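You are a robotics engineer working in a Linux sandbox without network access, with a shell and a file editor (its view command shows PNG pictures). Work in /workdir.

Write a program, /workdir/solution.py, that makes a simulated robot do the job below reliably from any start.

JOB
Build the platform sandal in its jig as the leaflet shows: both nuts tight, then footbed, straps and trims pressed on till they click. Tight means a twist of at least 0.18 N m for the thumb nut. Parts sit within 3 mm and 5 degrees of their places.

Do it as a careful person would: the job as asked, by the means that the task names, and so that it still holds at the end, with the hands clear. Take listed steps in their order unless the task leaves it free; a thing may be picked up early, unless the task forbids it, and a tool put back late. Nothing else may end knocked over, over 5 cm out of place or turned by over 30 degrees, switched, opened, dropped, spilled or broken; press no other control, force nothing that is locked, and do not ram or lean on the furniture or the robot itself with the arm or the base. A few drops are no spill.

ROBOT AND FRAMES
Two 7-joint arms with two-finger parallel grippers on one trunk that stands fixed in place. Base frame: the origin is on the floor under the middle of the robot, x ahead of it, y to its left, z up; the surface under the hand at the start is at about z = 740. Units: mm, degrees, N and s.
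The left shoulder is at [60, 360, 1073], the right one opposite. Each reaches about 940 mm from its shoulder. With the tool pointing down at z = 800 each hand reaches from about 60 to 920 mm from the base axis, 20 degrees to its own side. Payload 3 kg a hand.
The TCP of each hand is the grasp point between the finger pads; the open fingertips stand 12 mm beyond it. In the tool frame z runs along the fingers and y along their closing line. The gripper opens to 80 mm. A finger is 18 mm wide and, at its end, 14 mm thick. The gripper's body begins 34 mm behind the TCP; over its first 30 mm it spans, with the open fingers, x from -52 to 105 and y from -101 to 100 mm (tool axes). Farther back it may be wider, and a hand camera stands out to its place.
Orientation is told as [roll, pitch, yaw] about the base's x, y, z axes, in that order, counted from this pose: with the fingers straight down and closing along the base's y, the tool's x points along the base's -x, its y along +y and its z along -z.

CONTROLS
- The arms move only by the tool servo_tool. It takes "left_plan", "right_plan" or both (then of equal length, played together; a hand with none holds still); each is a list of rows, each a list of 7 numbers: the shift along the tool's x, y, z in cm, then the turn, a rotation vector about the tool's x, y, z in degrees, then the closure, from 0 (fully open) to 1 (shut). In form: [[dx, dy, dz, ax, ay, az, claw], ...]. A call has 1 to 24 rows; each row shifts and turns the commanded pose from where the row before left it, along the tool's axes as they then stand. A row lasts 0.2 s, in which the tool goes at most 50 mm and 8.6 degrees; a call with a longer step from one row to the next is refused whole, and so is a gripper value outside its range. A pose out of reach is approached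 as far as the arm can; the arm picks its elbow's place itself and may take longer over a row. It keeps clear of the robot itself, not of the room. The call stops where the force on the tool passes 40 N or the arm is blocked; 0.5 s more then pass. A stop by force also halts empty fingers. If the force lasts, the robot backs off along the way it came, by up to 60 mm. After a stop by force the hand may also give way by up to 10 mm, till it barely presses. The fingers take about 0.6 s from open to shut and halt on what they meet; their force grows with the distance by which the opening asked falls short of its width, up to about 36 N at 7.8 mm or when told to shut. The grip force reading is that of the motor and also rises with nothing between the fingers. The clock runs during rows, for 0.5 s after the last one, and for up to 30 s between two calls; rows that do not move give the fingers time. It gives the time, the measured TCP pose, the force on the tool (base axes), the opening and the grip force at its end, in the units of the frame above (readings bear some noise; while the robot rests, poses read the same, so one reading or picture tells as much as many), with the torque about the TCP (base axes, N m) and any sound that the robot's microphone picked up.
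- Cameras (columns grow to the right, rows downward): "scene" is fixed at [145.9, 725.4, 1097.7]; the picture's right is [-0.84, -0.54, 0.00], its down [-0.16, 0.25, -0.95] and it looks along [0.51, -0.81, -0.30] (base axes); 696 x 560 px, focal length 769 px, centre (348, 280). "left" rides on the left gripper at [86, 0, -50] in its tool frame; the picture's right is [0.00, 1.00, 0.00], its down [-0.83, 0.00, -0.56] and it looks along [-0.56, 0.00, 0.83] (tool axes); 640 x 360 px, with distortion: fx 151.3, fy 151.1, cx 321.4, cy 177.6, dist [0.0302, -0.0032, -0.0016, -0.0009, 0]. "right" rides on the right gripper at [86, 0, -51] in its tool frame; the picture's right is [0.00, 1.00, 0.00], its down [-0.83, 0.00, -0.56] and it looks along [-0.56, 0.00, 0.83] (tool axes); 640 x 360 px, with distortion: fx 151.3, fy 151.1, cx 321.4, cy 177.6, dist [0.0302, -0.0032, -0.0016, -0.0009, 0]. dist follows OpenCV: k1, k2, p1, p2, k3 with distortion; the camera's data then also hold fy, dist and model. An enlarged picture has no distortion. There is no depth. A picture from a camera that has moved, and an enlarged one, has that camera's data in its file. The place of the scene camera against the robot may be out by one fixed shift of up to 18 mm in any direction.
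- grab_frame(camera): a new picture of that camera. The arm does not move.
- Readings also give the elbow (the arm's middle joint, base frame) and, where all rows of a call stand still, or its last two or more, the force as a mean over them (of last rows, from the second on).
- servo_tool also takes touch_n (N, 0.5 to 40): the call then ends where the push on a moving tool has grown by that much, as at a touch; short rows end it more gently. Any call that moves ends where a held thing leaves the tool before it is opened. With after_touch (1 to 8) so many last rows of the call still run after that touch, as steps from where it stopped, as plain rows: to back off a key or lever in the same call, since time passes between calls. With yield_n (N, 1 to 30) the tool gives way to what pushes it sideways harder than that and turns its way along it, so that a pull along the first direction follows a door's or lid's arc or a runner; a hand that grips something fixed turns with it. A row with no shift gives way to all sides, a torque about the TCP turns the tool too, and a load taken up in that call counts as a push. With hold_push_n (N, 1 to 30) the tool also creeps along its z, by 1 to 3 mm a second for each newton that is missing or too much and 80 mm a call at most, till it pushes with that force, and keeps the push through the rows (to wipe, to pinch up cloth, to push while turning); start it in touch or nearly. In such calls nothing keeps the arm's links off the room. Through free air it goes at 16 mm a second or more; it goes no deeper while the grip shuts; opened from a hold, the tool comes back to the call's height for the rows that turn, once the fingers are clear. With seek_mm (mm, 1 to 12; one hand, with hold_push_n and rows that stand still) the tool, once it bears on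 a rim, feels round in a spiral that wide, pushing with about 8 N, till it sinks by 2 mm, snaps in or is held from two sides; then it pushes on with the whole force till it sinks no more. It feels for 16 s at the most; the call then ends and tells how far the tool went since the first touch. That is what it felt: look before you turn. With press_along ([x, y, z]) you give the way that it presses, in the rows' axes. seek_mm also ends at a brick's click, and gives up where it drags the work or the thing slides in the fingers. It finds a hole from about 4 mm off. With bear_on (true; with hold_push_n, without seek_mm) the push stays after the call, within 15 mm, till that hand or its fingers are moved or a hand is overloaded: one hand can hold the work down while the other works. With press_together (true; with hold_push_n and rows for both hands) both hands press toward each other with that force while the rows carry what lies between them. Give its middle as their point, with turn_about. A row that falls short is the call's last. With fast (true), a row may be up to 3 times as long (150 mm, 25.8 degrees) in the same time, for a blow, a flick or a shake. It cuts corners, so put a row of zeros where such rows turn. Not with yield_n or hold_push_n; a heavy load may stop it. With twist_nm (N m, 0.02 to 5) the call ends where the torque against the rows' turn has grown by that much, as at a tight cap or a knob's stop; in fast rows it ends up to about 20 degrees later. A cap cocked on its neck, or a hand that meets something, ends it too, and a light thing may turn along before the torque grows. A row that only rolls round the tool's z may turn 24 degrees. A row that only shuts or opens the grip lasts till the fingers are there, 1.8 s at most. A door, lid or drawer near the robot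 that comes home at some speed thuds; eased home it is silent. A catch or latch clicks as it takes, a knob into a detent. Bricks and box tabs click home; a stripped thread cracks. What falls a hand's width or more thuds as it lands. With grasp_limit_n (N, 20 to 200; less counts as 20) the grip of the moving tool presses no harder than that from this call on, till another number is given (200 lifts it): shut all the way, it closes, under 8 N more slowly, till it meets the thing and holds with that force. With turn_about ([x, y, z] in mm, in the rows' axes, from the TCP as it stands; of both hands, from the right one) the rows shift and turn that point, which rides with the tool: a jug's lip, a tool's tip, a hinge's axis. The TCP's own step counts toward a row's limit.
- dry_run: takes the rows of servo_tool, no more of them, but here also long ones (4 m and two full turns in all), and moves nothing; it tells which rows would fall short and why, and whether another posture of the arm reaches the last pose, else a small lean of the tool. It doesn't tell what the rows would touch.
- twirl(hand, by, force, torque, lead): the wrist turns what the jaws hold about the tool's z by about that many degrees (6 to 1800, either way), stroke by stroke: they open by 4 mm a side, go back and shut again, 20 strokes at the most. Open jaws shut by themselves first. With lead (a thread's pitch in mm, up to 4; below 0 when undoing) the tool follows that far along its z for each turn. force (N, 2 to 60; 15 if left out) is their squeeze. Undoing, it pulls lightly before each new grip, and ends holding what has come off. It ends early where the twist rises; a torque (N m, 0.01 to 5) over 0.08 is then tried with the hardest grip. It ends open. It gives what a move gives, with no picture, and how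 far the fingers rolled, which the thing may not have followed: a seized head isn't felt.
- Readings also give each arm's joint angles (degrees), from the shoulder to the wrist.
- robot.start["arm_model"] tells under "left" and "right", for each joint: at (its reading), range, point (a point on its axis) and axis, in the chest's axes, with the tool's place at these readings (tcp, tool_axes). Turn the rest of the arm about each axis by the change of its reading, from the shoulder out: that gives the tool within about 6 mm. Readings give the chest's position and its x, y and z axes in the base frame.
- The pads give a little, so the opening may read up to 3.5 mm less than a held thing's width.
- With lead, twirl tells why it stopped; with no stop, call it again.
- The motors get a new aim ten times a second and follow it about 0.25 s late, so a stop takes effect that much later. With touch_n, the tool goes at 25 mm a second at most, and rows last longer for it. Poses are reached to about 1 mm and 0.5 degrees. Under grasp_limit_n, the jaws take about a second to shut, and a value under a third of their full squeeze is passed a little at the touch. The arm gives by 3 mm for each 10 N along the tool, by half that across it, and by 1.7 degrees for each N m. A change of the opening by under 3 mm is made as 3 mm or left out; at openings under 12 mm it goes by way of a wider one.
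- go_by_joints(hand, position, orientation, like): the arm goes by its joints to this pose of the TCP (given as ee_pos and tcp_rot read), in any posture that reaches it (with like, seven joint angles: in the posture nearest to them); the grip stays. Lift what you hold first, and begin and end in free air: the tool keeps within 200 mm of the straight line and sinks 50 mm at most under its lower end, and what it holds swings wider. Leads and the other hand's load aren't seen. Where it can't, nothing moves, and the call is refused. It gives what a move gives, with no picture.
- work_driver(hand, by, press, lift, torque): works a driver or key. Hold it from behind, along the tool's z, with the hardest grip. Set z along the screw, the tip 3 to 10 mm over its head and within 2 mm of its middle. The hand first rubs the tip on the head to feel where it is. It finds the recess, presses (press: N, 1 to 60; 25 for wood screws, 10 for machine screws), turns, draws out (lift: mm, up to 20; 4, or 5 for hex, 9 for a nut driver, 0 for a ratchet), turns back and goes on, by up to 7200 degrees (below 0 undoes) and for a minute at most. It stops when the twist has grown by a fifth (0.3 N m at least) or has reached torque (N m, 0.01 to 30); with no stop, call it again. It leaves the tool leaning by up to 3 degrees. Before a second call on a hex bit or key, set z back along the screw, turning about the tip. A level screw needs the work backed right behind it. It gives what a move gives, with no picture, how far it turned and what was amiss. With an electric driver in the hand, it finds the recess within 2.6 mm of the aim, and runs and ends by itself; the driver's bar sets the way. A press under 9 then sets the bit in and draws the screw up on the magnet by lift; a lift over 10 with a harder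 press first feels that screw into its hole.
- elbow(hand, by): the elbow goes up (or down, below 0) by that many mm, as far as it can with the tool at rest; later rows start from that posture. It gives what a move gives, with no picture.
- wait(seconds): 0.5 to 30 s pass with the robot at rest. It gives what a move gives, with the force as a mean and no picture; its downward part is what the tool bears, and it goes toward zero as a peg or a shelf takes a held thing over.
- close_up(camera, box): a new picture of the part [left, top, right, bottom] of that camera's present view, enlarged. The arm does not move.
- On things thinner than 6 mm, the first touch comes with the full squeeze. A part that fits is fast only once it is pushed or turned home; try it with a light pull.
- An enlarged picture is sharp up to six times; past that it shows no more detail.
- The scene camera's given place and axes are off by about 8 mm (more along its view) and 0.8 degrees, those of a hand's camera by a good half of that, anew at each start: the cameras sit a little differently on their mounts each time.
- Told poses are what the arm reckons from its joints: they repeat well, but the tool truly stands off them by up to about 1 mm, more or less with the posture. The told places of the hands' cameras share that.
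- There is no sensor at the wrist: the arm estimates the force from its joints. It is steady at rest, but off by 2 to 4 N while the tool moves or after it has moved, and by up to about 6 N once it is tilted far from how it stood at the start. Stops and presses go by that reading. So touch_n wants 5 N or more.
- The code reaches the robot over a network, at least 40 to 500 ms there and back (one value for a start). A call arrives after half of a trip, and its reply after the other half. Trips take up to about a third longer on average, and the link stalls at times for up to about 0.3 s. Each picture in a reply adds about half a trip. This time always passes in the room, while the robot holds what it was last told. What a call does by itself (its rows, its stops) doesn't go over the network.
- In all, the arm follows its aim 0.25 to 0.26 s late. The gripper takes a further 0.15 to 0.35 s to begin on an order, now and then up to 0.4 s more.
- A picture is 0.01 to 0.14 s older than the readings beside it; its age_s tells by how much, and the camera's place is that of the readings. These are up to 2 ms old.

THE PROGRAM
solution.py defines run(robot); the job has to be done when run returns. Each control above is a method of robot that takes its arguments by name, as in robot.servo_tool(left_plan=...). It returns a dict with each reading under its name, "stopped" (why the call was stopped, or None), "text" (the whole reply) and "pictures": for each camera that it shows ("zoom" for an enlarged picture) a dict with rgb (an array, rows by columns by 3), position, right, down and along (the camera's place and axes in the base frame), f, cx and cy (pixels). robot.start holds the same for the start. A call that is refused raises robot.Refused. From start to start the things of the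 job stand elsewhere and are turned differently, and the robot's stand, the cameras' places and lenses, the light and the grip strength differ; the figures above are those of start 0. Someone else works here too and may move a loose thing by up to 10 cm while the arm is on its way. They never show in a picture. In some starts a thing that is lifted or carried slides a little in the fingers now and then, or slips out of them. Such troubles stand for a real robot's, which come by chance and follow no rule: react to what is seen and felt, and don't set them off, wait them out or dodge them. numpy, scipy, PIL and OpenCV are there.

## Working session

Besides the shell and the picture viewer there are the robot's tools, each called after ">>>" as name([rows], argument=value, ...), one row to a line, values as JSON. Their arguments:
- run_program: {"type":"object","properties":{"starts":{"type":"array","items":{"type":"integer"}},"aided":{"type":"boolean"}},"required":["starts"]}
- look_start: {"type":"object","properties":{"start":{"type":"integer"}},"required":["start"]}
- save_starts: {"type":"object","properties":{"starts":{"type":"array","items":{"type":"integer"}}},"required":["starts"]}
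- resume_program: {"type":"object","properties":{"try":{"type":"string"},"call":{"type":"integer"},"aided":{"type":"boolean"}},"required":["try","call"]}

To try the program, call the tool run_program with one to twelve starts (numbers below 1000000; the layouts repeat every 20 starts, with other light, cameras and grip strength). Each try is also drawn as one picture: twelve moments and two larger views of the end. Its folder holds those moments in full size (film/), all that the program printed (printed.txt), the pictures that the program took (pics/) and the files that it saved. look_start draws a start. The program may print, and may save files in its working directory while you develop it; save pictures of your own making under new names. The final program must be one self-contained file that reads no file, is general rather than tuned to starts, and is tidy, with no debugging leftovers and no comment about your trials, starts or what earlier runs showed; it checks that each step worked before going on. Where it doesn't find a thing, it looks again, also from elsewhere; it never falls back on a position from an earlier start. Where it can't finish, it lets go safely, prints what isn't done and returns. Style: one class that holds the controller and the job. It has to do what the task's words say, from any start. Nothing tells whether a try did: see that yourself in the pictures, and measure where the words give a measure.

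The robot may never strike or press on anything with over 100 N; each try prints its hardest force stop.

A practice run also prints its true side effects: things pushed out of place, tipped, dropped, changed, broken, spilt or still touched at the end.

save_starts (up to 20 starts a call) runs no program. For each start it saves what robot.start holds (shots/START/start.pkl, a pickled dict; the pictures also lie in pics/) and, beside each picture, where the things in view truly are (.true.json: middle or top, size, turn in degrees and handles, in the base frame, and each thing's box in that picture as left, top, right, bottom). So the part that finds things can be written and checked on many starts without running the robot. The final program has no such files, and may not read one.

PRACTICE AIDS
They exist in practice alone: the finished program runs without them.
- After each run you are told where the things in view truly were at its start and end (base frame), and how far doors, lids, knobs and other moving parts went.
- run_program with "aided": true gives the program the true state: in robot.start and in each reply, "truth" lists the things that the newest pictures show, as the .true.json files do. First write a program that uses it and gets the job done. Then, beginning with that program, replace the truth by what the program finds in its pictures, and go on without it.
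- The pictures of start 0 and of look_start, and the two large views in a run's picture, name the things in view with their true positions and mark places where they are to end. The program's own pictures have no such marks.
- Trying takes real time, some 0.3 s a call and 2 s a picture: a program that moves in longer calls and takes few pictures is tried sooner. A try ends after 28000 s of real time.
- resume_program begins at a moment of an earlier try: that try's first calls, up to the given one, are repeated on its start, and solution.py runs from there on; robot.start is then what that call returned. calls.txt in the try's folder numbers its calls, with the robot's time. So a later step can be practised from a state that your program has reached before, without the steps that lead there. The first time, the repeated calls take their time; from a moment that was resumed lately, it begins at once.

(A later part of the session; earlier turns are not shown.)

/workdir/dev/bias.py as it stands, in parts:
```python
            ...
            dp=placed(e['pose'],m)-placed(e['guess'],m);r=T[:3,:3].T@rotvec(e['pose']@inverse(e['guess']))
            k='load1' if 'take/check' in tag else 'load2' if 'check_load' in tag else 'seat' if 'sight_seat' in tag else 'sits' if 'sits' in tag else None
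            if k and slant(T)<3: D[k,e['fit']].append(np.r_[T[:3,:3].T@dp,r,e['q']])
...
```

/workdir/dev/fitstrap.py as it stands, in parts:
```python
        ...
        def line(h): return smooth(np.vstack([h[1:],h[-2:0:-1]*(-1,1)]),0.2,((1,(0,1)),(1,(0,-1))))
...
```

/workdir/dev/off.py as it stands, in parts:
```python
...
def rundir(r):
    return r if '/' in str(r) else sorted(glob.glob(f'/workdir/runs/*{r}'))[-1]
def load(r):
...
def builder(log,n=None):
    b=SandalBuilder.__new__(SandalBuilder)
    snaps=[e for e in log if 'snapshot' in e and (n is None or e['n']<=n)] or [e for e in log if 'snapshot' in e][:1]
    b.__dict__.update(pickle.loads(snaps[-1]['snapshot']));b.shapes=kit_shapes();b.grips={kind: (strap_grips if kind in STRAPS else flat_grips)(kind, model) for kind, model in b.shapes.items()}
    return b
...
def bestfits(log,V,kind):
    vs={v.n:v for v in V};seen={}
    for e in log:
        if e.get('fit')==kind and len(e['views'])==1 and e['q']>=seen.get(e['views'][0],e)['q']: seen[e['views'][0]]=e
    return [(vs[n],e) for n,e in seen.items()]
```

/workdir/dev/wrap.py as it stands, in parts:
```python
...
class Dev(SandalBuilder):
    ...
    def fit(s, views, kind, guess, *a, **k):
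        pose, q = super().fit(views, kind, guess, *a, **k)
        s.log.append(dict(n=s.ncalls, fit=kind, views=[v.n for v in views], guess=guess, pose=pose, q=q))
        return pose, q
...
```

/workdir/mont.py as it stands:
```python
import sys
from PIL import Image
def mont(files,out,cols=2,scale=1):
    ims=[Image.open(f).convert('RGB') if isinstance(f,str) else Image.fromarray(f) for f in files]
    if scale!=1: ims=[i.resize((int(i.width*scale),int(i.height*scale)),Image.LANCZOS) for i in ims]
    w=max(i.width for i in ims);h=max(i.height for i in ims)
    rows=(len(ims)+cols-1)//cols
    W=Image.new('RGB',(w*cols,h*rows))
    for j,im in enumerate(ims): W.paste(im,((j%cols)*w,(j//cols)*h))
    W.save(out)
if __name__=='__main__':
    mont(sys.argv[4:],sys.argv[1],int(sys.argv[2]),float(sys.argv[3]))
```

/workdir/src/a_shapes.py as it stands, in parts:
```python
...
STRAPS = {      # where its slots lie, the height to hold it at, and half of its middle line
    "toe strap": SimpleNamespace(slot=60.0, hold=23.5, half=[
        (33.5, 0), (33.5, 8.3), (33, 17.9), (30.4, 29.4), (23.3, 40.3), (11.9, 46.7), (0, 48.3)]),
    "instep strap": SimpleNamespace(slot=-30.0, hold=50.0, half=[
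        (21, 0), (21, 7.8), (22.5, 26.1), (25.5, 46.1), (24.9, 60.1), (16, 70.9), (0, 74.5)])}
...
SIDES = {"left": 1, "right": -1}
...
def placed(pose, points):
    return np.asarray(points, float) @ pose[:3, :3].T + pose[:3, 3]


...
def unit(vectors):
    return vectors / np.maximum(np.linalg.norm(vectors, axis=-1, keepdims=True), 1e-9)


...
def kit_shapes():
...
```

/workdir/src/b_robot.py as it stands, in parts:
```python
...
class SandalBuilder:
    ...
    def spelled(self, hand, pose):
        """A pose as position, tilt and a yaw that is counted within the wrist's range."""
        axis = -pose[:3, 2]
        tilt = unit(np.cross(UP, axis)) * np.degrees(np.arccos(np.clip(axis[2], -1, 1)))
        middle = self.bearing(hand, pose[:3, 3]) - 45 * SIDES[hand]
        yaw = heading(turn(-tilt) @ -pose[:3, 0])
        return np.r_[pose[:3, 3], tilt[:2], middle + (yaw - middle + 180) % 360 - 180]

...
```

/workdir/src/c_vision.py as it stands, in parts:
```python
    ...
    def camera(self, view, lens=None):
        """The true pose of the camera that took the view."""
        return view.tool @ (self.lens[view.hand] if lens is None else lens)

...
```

View /tmp/m.png

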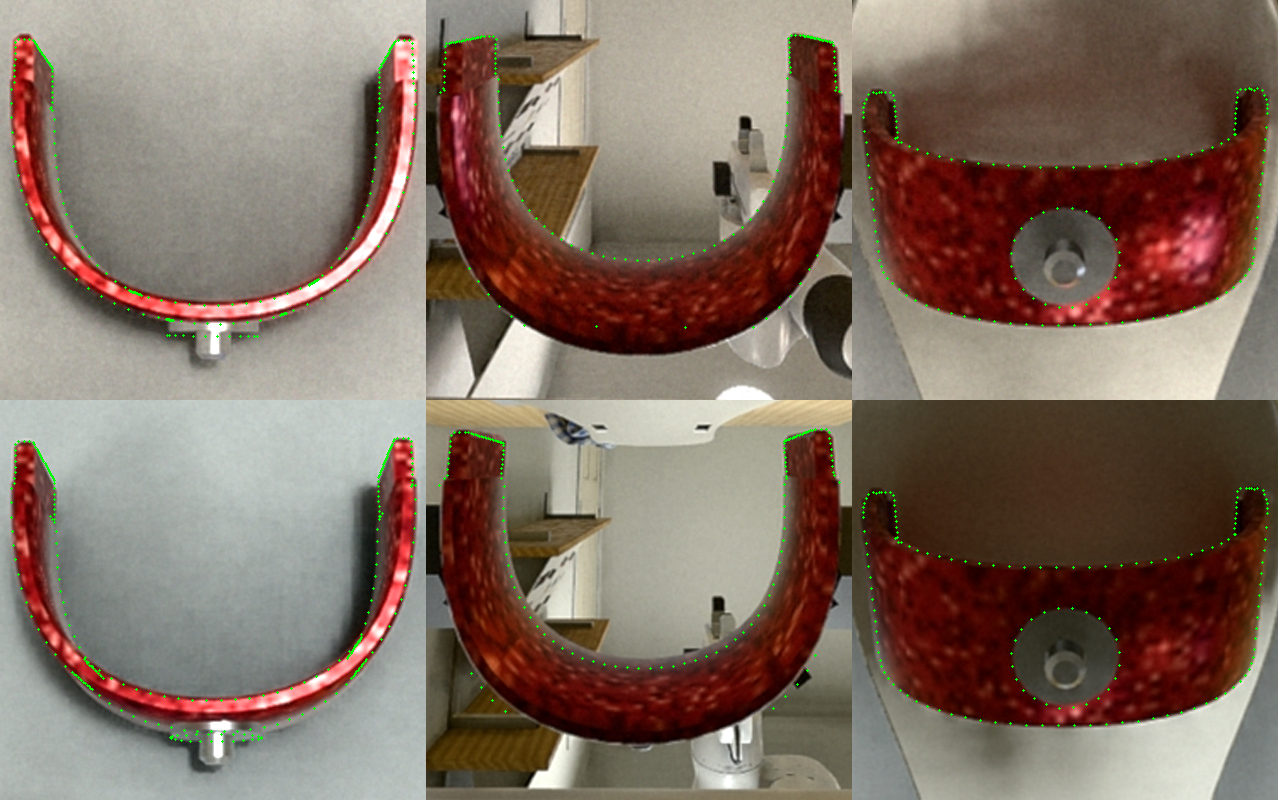

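```bash
cd /workdir/dev && cat > /tmp/a.py <<'E'
from off import *
from collections import defaultdict
import copy
S=kit_shapes()
def cut(m,keep):
    m=copy.copy(m)
    for k in ('point','tangent','one','two','cue','crease'): setattr(m,k,getattr(m,k)[keep])
    return m
D=defaultdict(list)
for d in sorted(glob.glob('/workdir/runs/021_*')):
    log,V=load(d)
    if len(log)<300: continue
    b=builder(log)
    for kind in STRAPS:
        m=S[kind];top=m.line[:,2].max()
        for v,f in bestfits(log,V,kind):
            k='seat' if 'sight_seat' in v.tag else 'sits' if 'sits' in v.tag else None
            if not k or f['q']<0.5: continue
            b.lens[v.hand]=v.lens
            for name,mm in (('all',m),('notab',cut(m,m.point[:,2]>11)),('band',cut(m,(m.point[:,2]>top-15)&~m.crease)),('ring',cut(m,m.crease))):
                b.shapes[kind]=mm
                p,q=b.fit([v],kind,f['guess'],(2,2,1,2,2,2) if name in('all','notab') else (2,2,.01,.01,.01,.5))
                c=(0,0,top+3);dp=placed(p,c)-placed(f['guess'],c)
                eye=b.camera(v)[:3,3]-placed(p,c);e=unit(eye*(1,1,0))
                D[k,kind,name].append([dp@e,dp[2],q,np.degrees(np.arccos(unit(eye)[2])),abs(e@p[:3,0])])
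for k in sorted(D):
    a=np.array(D[k]);print(k,len(a),np.round(np.median(a,0),2).tolist(),'sd',np.round(a[:,0].std(),2))
E
python - < /tmp/a.py
```

```text
('seat', 'instep strap', 'all') 7 [-0.9, 0.05, 0.64, 27.53, 1.0] sd 0.37
('seat', 'instep strap', 'band') 7 [-1.01, 0.0, 0.86, 27.53, 1.0] sd 0.38
('seat', 'instep strap', 'notab') 7 [-0.85, 0.21, 0.82, 27.52, 1.0] sd 0.38
('seat', 'instep strap', 'ring') 7 [-0.68, -0.0, 0.88, 27.47, 1.0] sd 0.35
('seat', 'toe strap', 'all') 12 [-0.56, 0.26, 0.59, 27.53, 0.04] sd 0.97
('seat', 'toe strap', 'band') 12 [-0.78, 0.0, 0.53, 27.49, 0.03] sd 0.44
('seat', 'toe strap', 'notab') 12 [-0.47, 0.28, 0.57, 27.51, 0.03] sd 0.87
('seat', 'toe strap', 'ring') 12 [-0.59, 0.0, 0.88, 27.5, 0.03] sd 0.66
('sits', 'instep strap', 'all') 10 [-0.03, 0.08, 0.61, 26.87, 1.0] sd 0.43
('sits', 'instep strap', 'band') 10 [-0.14, 0.0, 0.78, 26.9, 1.0] sd 0.42
('sits', 'instep strap', 'notab') 10 [0.05, 0.31, 0.8, 26.87, 1.0] sd 0.42
('sits', 'instep strap', 'ring') 10 [0.0, -0.0, 0.85, 26.8, 1.0] sd 0.41
('sits', 'toe strap', 'all') 10 [-1.01, 0.44, 0.76, 25.1, 1.0] sd 0.45
('sits', 'toe strap', 'band') 10 [-1.27, 0.0, 0.79, 25.14, 1.0] sd 0.45
('sits', 'toe strap', 'notab') 10 [-1.08, 0.33, 0.79, 25.1, 1.0] sd 0.46
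('sits', 'toe strap', 'ring') 10 [-0.9, -0.0, 0.83, 24.96, 1.0] sd 0.38
```

```bash
cd /workdir/dev && cat > tr.py <<'E'
"""tr.py RUN [before]: the notes and the last call before each trouble"""
from off import *
for run in sys.argv[1].split(','):
    log=pickle.load(open(rundir(run)+'/log.pkl','rb'));k=int(sys.argv[2]) if len(sys.argv)>2 else 3;pat=sys.argv[3] if len(sys.argv)>3 else ''
    notes=[e for e in log if 'note' in e];print('==',run)
    b=builder(log)
    for i,e in enumerate(notes):
        if e['note'].startswith('TROUBLE') and pat in e['note']:
            for p in notes[max(0,i-k):i+1]: print(p['n'],p['note'][:230])
            if 'get through' in e['note']:
                h='left' if 'left arm' in e['note'] else 'right'
                for c in [c for c in log if 'control' in c and e['n']-1<=c['n']<=e['n']]:
                    r=c['reply']
                    if h+'_ee_pos' in r: print('    >',c['n'],c['control'],len(c['args'].get(h+'_plan',[])),'from',b.spelled(h,c['aim'][h]).round(),'at',r[h+'_ee_pos'],r[h+'_tcp_rot'],r[h+'_joint angles'],[l for l in (c['text'] or '').split('\n') if ':' not in l or 'short' in l])
                    else: print('    >',c['n'],c['control'],str(r)[:200])
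            print()
E
python tr.py 021_start27,021_start21,021_start24 3 "out of reach"
```

```text
== 021_start27
162 take button right w 22.0 [ 670. -208.  764.    0.   -1.   14.] cost 6.0
165   load q0.72 [ 0.1 -0.2 -0.1] [ 0.   0.4 -0. ] gap 20.8
165 set_down [658.  34. 763.   0.  -0. 105.]
166 TROUBLE ['set_down', 'set_down', 'travel', 'move'] Trouble('the right arm did not get through (out of reach)')
    > 165 close_up {'stopped': None, '1.97 times; it has an f, cx and cy of its own': ''}
    > 166 servo_tool 14 from [ 670. -208.  794.    0.   -1.   15.] at [658.9, 23.0, 819.2] [-0.2, 0.1, 100.4] [163.6, -93.0, -92.9, 81.5, -92.8, 86.6, -35.1] ['']

225 take button right w 22.0 [ 672. -207.  763.    0.   -0.   16.] cost 6.0
228   load q0.79 [ 0.3 -0.2 -0.1] [-0.  -0.7  0. ] gap 21.1
228 set_down [658.  34. 763.   0.  -0. 105.]
229 TROUBLE ['set_down', 'set_down', 'travel', 'move'] Trouble('the right arm did not get through (out of reach)')
    > 228 close_up {'stopped': None, '1.97 times; it has an f, cx and cy of its own': ''}
    > 229 servo_tool 14 from [ 672. -207.  793.   -0.    0.   16.] at [658.4, 24.8, 817.3] [-0.2, -0.1, 101.2] [163.7, -95.0, -91.2, 81.3, -94.8, 87.9, -36.0] ['']

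333    ! servo_tool  stopped in row 1 (right hand): the force on the tool passed its limit at 40 N (the readings are from after the stop); the commanded pose is now the me
335   load q0.19 [ 1.1 -0.1  5.3] [ 0.  -1.7 -0. ] gap 20.1
335 set_down [658.  34. 763.   0.  -0.  45.]
336 TROUBLE ['set_down', 'set_down', 'travel', 'move'] Trouble('the right arm did not get through (out of reach)')
    > 335 close_up {'stopped': None, '1.97 times; it has an f, cx and cy of its own': ''}
    > 336 servo_tool 17 from [ 671. -205.  794.    0.   -0.  164.] at [659.3, 24.7, 818.6] [0.2, -0.3, 48.7] [163.7, -94.6, -91.5, 81.2, -94.3, 87.6, 16.4] ['']

397   load q0.78 [ 0.1 -0.2 -0.1] [ 0.1 -0.  -0. ] gap 20.8
397 set_down [658.  34. 763.   0.  -0. 105.]
399   feel 6 False [ 0.1 -9.9 35.2] [-2.0, 1.5, -0.6] None
401 TROUBLE ['set_down', 'set_down', 'let_go', 'move'] Trouble('the right arm did not get through (out of reach)')
    > 400 servo_tool 1 from [658.  34. 762.   0.  -0. 105.] at [657.8, 23.7, 796.9] [-0.2, 0.0, 101.6] [163.7, -99.0, -89.8, 81.1, -99.1, 88.8, -36.8] ['']
    > 401 servo_tool 5 from [658.  34. 762.   0.  -0. 105.] at [657.4, 24.0, 897.5] [-0.2, 0.0, 101.7] [163.4, -83.5, -92.5, 82.1, -83.4, 88.3, -36.4] ['']

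399   feel 6 False [ 0.1 -9.9 35.2] [-2.0, 1.5, -0.6] None
401 TROUBLE ['set_down', 'set_down', 'let_go', 'move'] Trouble('the right arm did not get through (out of reach)')
401 STEP 3 yellow layer AGAIN
404 TROUBLE ['attempt', 'free_hands', 'let_go', 'move'] Trouble('the right arm did not get through (out of reach)')
    > 403 servo_tool 1 from [657.  25. 898.   0.  -0. 102.] at [657.5, 24.0, 897.3] [-0.2, 0.0, 101.6] [163.5, -83.5, -92.5, 82.1, -83.4, 88.3, -36.4] ['']
    > 404 servo_tool 4 from [657.  25. 898.   0.  -0. 102.] at [658.2, 22.4, 957.1] [-0.2, 0.0, 101.7] [163.8, -79.2, -89.4, 80.3, -79.6, 92.2, -37.3] ['']

== 021_start21
374   load q0.79 [-0.1 -0.1  0.3] [ 0.9  0.5 -0.1] gap 5.0
374 set_down [ 656.  165.  767.   -8.   18. -158.]
376   feel 6 True [-0.2  0.4  3.7] [-0.1, -0.8, -0.3] None
382 TROUBLE ['fetch', 'reach_for', 'travel', 'move'] Trouble('the right arm did not get through (out of reach)')
    > 381 servo_tool 24 from [ 500. -420. 1023.    0.   -0.   -0.] at [570.7, 38.7, 907.8] [-21.1, 31.5, 142.9] [161.0, -48.7, -112.0, 116.7, -100.9, 58.2, -45.0] ['']
    > 382 servo_tool 7 from [571.  39. 910.  -0. -37. 149.] at [581.7, 107.7, 891.3] [-7.9, 41.9, 168.2] [163.8, -98.5, -88.8, 110.1, -140.3, 95.4, -81.4] ['']

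== 021_start24
370   load q0.87 [-0.3  0.  -0.4] [ 0.3 -0.4 -0.1] gap 55.1
370 set_down [647.  89. 768.   0.  -0. -30.]
372   feel 6 False [-0.1 -0.4  1.3] [-2.0, 0.1, 3.1] None
378 TROUBLE ['fetch', 'reach_for', 'travel', 'move'] Trouble('the left arm did not get through (out of reach)')
    > 377 servo_tool 24 from [ 502.  418. 1023.    0.   -0.    0.] at [561.0, 201.3, 883.1] [27.7, 19.8, -152.4] [104.4, 67.9, -82.0, 141.9, 118.0, 57.4, -208.8] ['']
    > 378 servo_tool 8 from [ 562.  199.  884.  -17.  -29. -157.] at [566.7, 177.5, 871.3] [24.4, 28.6, -165.9] [110.5, 98.6, -82.4, 143.3, 134.5, 75.9, -208.8] ['']
```

```bash
cd /workdir/dev && cat > posture.py <<'E'
from off import *
for d in sorted(glob.glob(f'/workdir/runs/{sys.argv[1]}*')):
    log=pickle.load(open(d+'/log.pkl','rb'));out=d[-8:]
    for h in SIDES:
        R=[(e['n'],e['reply']) for e in log if 'control' in e and h+'_elbow' in e['reply']]
        J=np.array([r[h+'_joint angles'] for n,r in R]);E=np.array([r[h+'_elbow'][2] for n,r in R]);N=[n for n,r in R]
        out+=f" | {h[0]} j1 {J[:,0].min():.0f}..{J[:,0].max():.0f} j2 {J[:,1].min():.0f} j3 {J[:,2].min():.0f}..{J[:,2].max():.0f} j7 {J[:,6].min():.0f}..{J[:,6].max():.0f} elb {E.min():.0f}"
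        if len(sys.argv)>2 and h==sys.argv[2]:
            last=None
            for (n,r),j in zip(R,J):
                if last is None or abs(j[2]-last)>12: print(n,np.round(r[h+'_ee_pos']),np.round(r[h+'_tcp_rot']),j.round());last=j[2]
    print(out)
E
python posture.py 021; python posture.py 021_start27 right | head -30
```

```text
_start20 | l j1 -11..164 j2 -93 j3 -137..46 j7 -204..40 elb 1043 | r j1 -111..59 j2 -17 j3 -32..110 j7 -179..119 elb 1025
_start21 | l j1 -47..152 j2 -33 j3 -132..74 j7 -190..59 elb 1140 | r j1 -25..164 j2 -98 j3 -140..47 j7 -205..120 elb 1028
_start23 | l j1 -12..148 j2 -23 j3 -132..38 j7 -188..20 elb 1150 | r j1 -32..112 j2 -24 j3 -122..43 j7 -198..119 elb 1043
_start24 | l j1 1..157 j2 -34 j3 -133..36 j7 -209..36 elb 1015 | r j1 -45..64 j2 -22 j3 -41..61 j7 -187..119 elb 1152
_start25 | l j1 7..162 j2 -55 j3 -108..35 j7 -193..49 elb 1127 | r j1 -56..54 j2 -19 j3 -32..68 j7 -186..119 elb 1095
_start26 | l j1 -16..157 j2 -35 j3 -130..52 j7 -190..25 elb 1202 | r j1 -3..164 j2 -85 j3 -141..-5 j7 -192..114 elb 1071
_start27 | l j1 6..164 j2 -43 j3 -128..34 j7 -192..29 elb 1195 | r j1 -5..164 j2 -99 j3 -143..-3 j7 -195..42 elb 1024
_start28 | l j1 -9..163 j2 -78 j3 -131..36 j7 -199..78 elb 1058 | r j1 -27..148 j2 -33 j3 -123..38 j7 -200..117 elb 1102
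_start29 | l j1 -58..34 j2 -17 j3 -32..64 j7 -158..40 elb 1330 | r j1 -2..73 j2 -23 j3 -50..30 j7 -159..49 elb 1155
_start30 | l j1 -120..149 j2 -80 j3 -128..140 j7 -198..54 elb 1068 | r j1 -15..164 j2 -84 j3 -140..41 j7 -198..120 elb 1071
_start31 | l j1 6..162 j2 -57 j3 -109..39 j7 -210..49 elb 1121 | r j1 -42..86 j2 -23 j3 -60..47 j7 -200..119 elb 1142
_start35 | l j1 -38..156 j2 -36 j3 -131..68 j7 -190..24 elb 1092 | r j1 -61..108 j2 -25 j3 -118..73 j7 -203..119 elb 1073
1 [ 500. -420. 1023.] [ 0. -0. -0.] [ -5. -14.  -3. 142.  -1.  52.  -7.]
33 [ 576. -221.  876.] [-16. -11. 150.] [  28.   16.  -16.  130.   40.   38. -168.]
36 [ 522. -143.  830.] [-28.  17. 100.] [ 91.  38. -50. 144.  34.  -3. -88.]
45 [ 540. -198.  882.] [ 18. -10. -43.] [ 90.  25. -63. 141.  72.  19.   7.]
47 [ 500. -421. 1024.] [-0. -0.  0.] [ 113.   27. -123.  141.   27.   57.  -28.]
69 [ 590. -456.  998.] [  1.  21. 171.] [ 128.    4. -138.  141.    6.   21. -186.]
78 [ 596. -257.  996.] [ -5.  21. 177.] [ 135.    3. -124.  141.    8.   19. -173.]
86 [ 635. -474.  865.] [ -2.   0. 180.] [ 129.  -31. -140.  118.  -28.   41. -173.]
94 [ 581. -160.  857.] [-1. -1. 90.] [ 147.  -35. -126.  124.  -44.   42.  -40.]
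102 [ 578. -168.  886.] [ 0.  0. 89.] [ 136.  -39. -114.  123.  -49.   50.  -37.]
135 [ 500. -420. 1023.] [-0. -0. -0.] [ 65. -40. -68. 139. -41.  65.  24.]
158 [ 671. -209.  863.] [-0.  0. 15.] [ 143.  -49. -122.  106.  -52.   55.   30.]
166 [659.  23. 819.] [ -0.   0. 100.] [164. -93. -93.  82. -93.  87. -35.]
170 [ 672. -208.  764.] [-0. -1. 15.] [ 134.  -84. -107.  102.  -88.   72.   40.]
174 [ 500. -421. 1022.] [ 0. -0. -0.] [ 81. -74. -71. 136. -65.  91.  40.]
221 [ 672. -209.  862.] [ 0.  0. 15.] [132. -78. -98. 103. -80.  80.  38.]
237 [ 500. -420. 1022.] [-0. -0. -0.] [ 81. -74. -71. 136. -65.  91.  40.]
278 [ 671. -206.  862.] [ 0.  0. 15.] [132. -81. -96. 104. -83.  82.  39.]
290 [ 500. -420. 1023.] [ 0. -0.  0.] [ 80. -73. -71. 136. -65.  90.  39.]
328 [ 672. -206.  863.] [ -0.   0. 164.] [ 131.  -84.  -94.  104.  -85.   84. -110.]
332 [ 671. -206.  764.] [ -0.   0. 164.] [ 135.  -83. -107.  101.  -86.   72. -109.]
336 [659.  25. 819.] [ 0. -0. 49.] [164. -95. -92.  81. -94.  88.  16.]
340 [ 672. -206.  770.] [  0.   0. 164.] [ 134.  -84. -106.  101.  -88.   73. -110.]
344 [ 501. -422. 1023.] [ 0. -0.  0.] [ 75. -59. -72. 137. -56.  79.  34.]
390 [ 672. -205.  863.] [-0. -0. 14.] [132. -79. -98. 104. -81.  80.  40.]
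407 [ 498. -421. 1022.] [ 0.  0. -0.] [ 83. -80. -70. 136. -68.  96.  42.]
_start27 | l j1 6..164 j2 -43 j3 -128..34 j7 -192..29 elb 1195 | r j1 -5..164 j2 -99 j3 -143..-3 j7 -195..42 elb 1024
```

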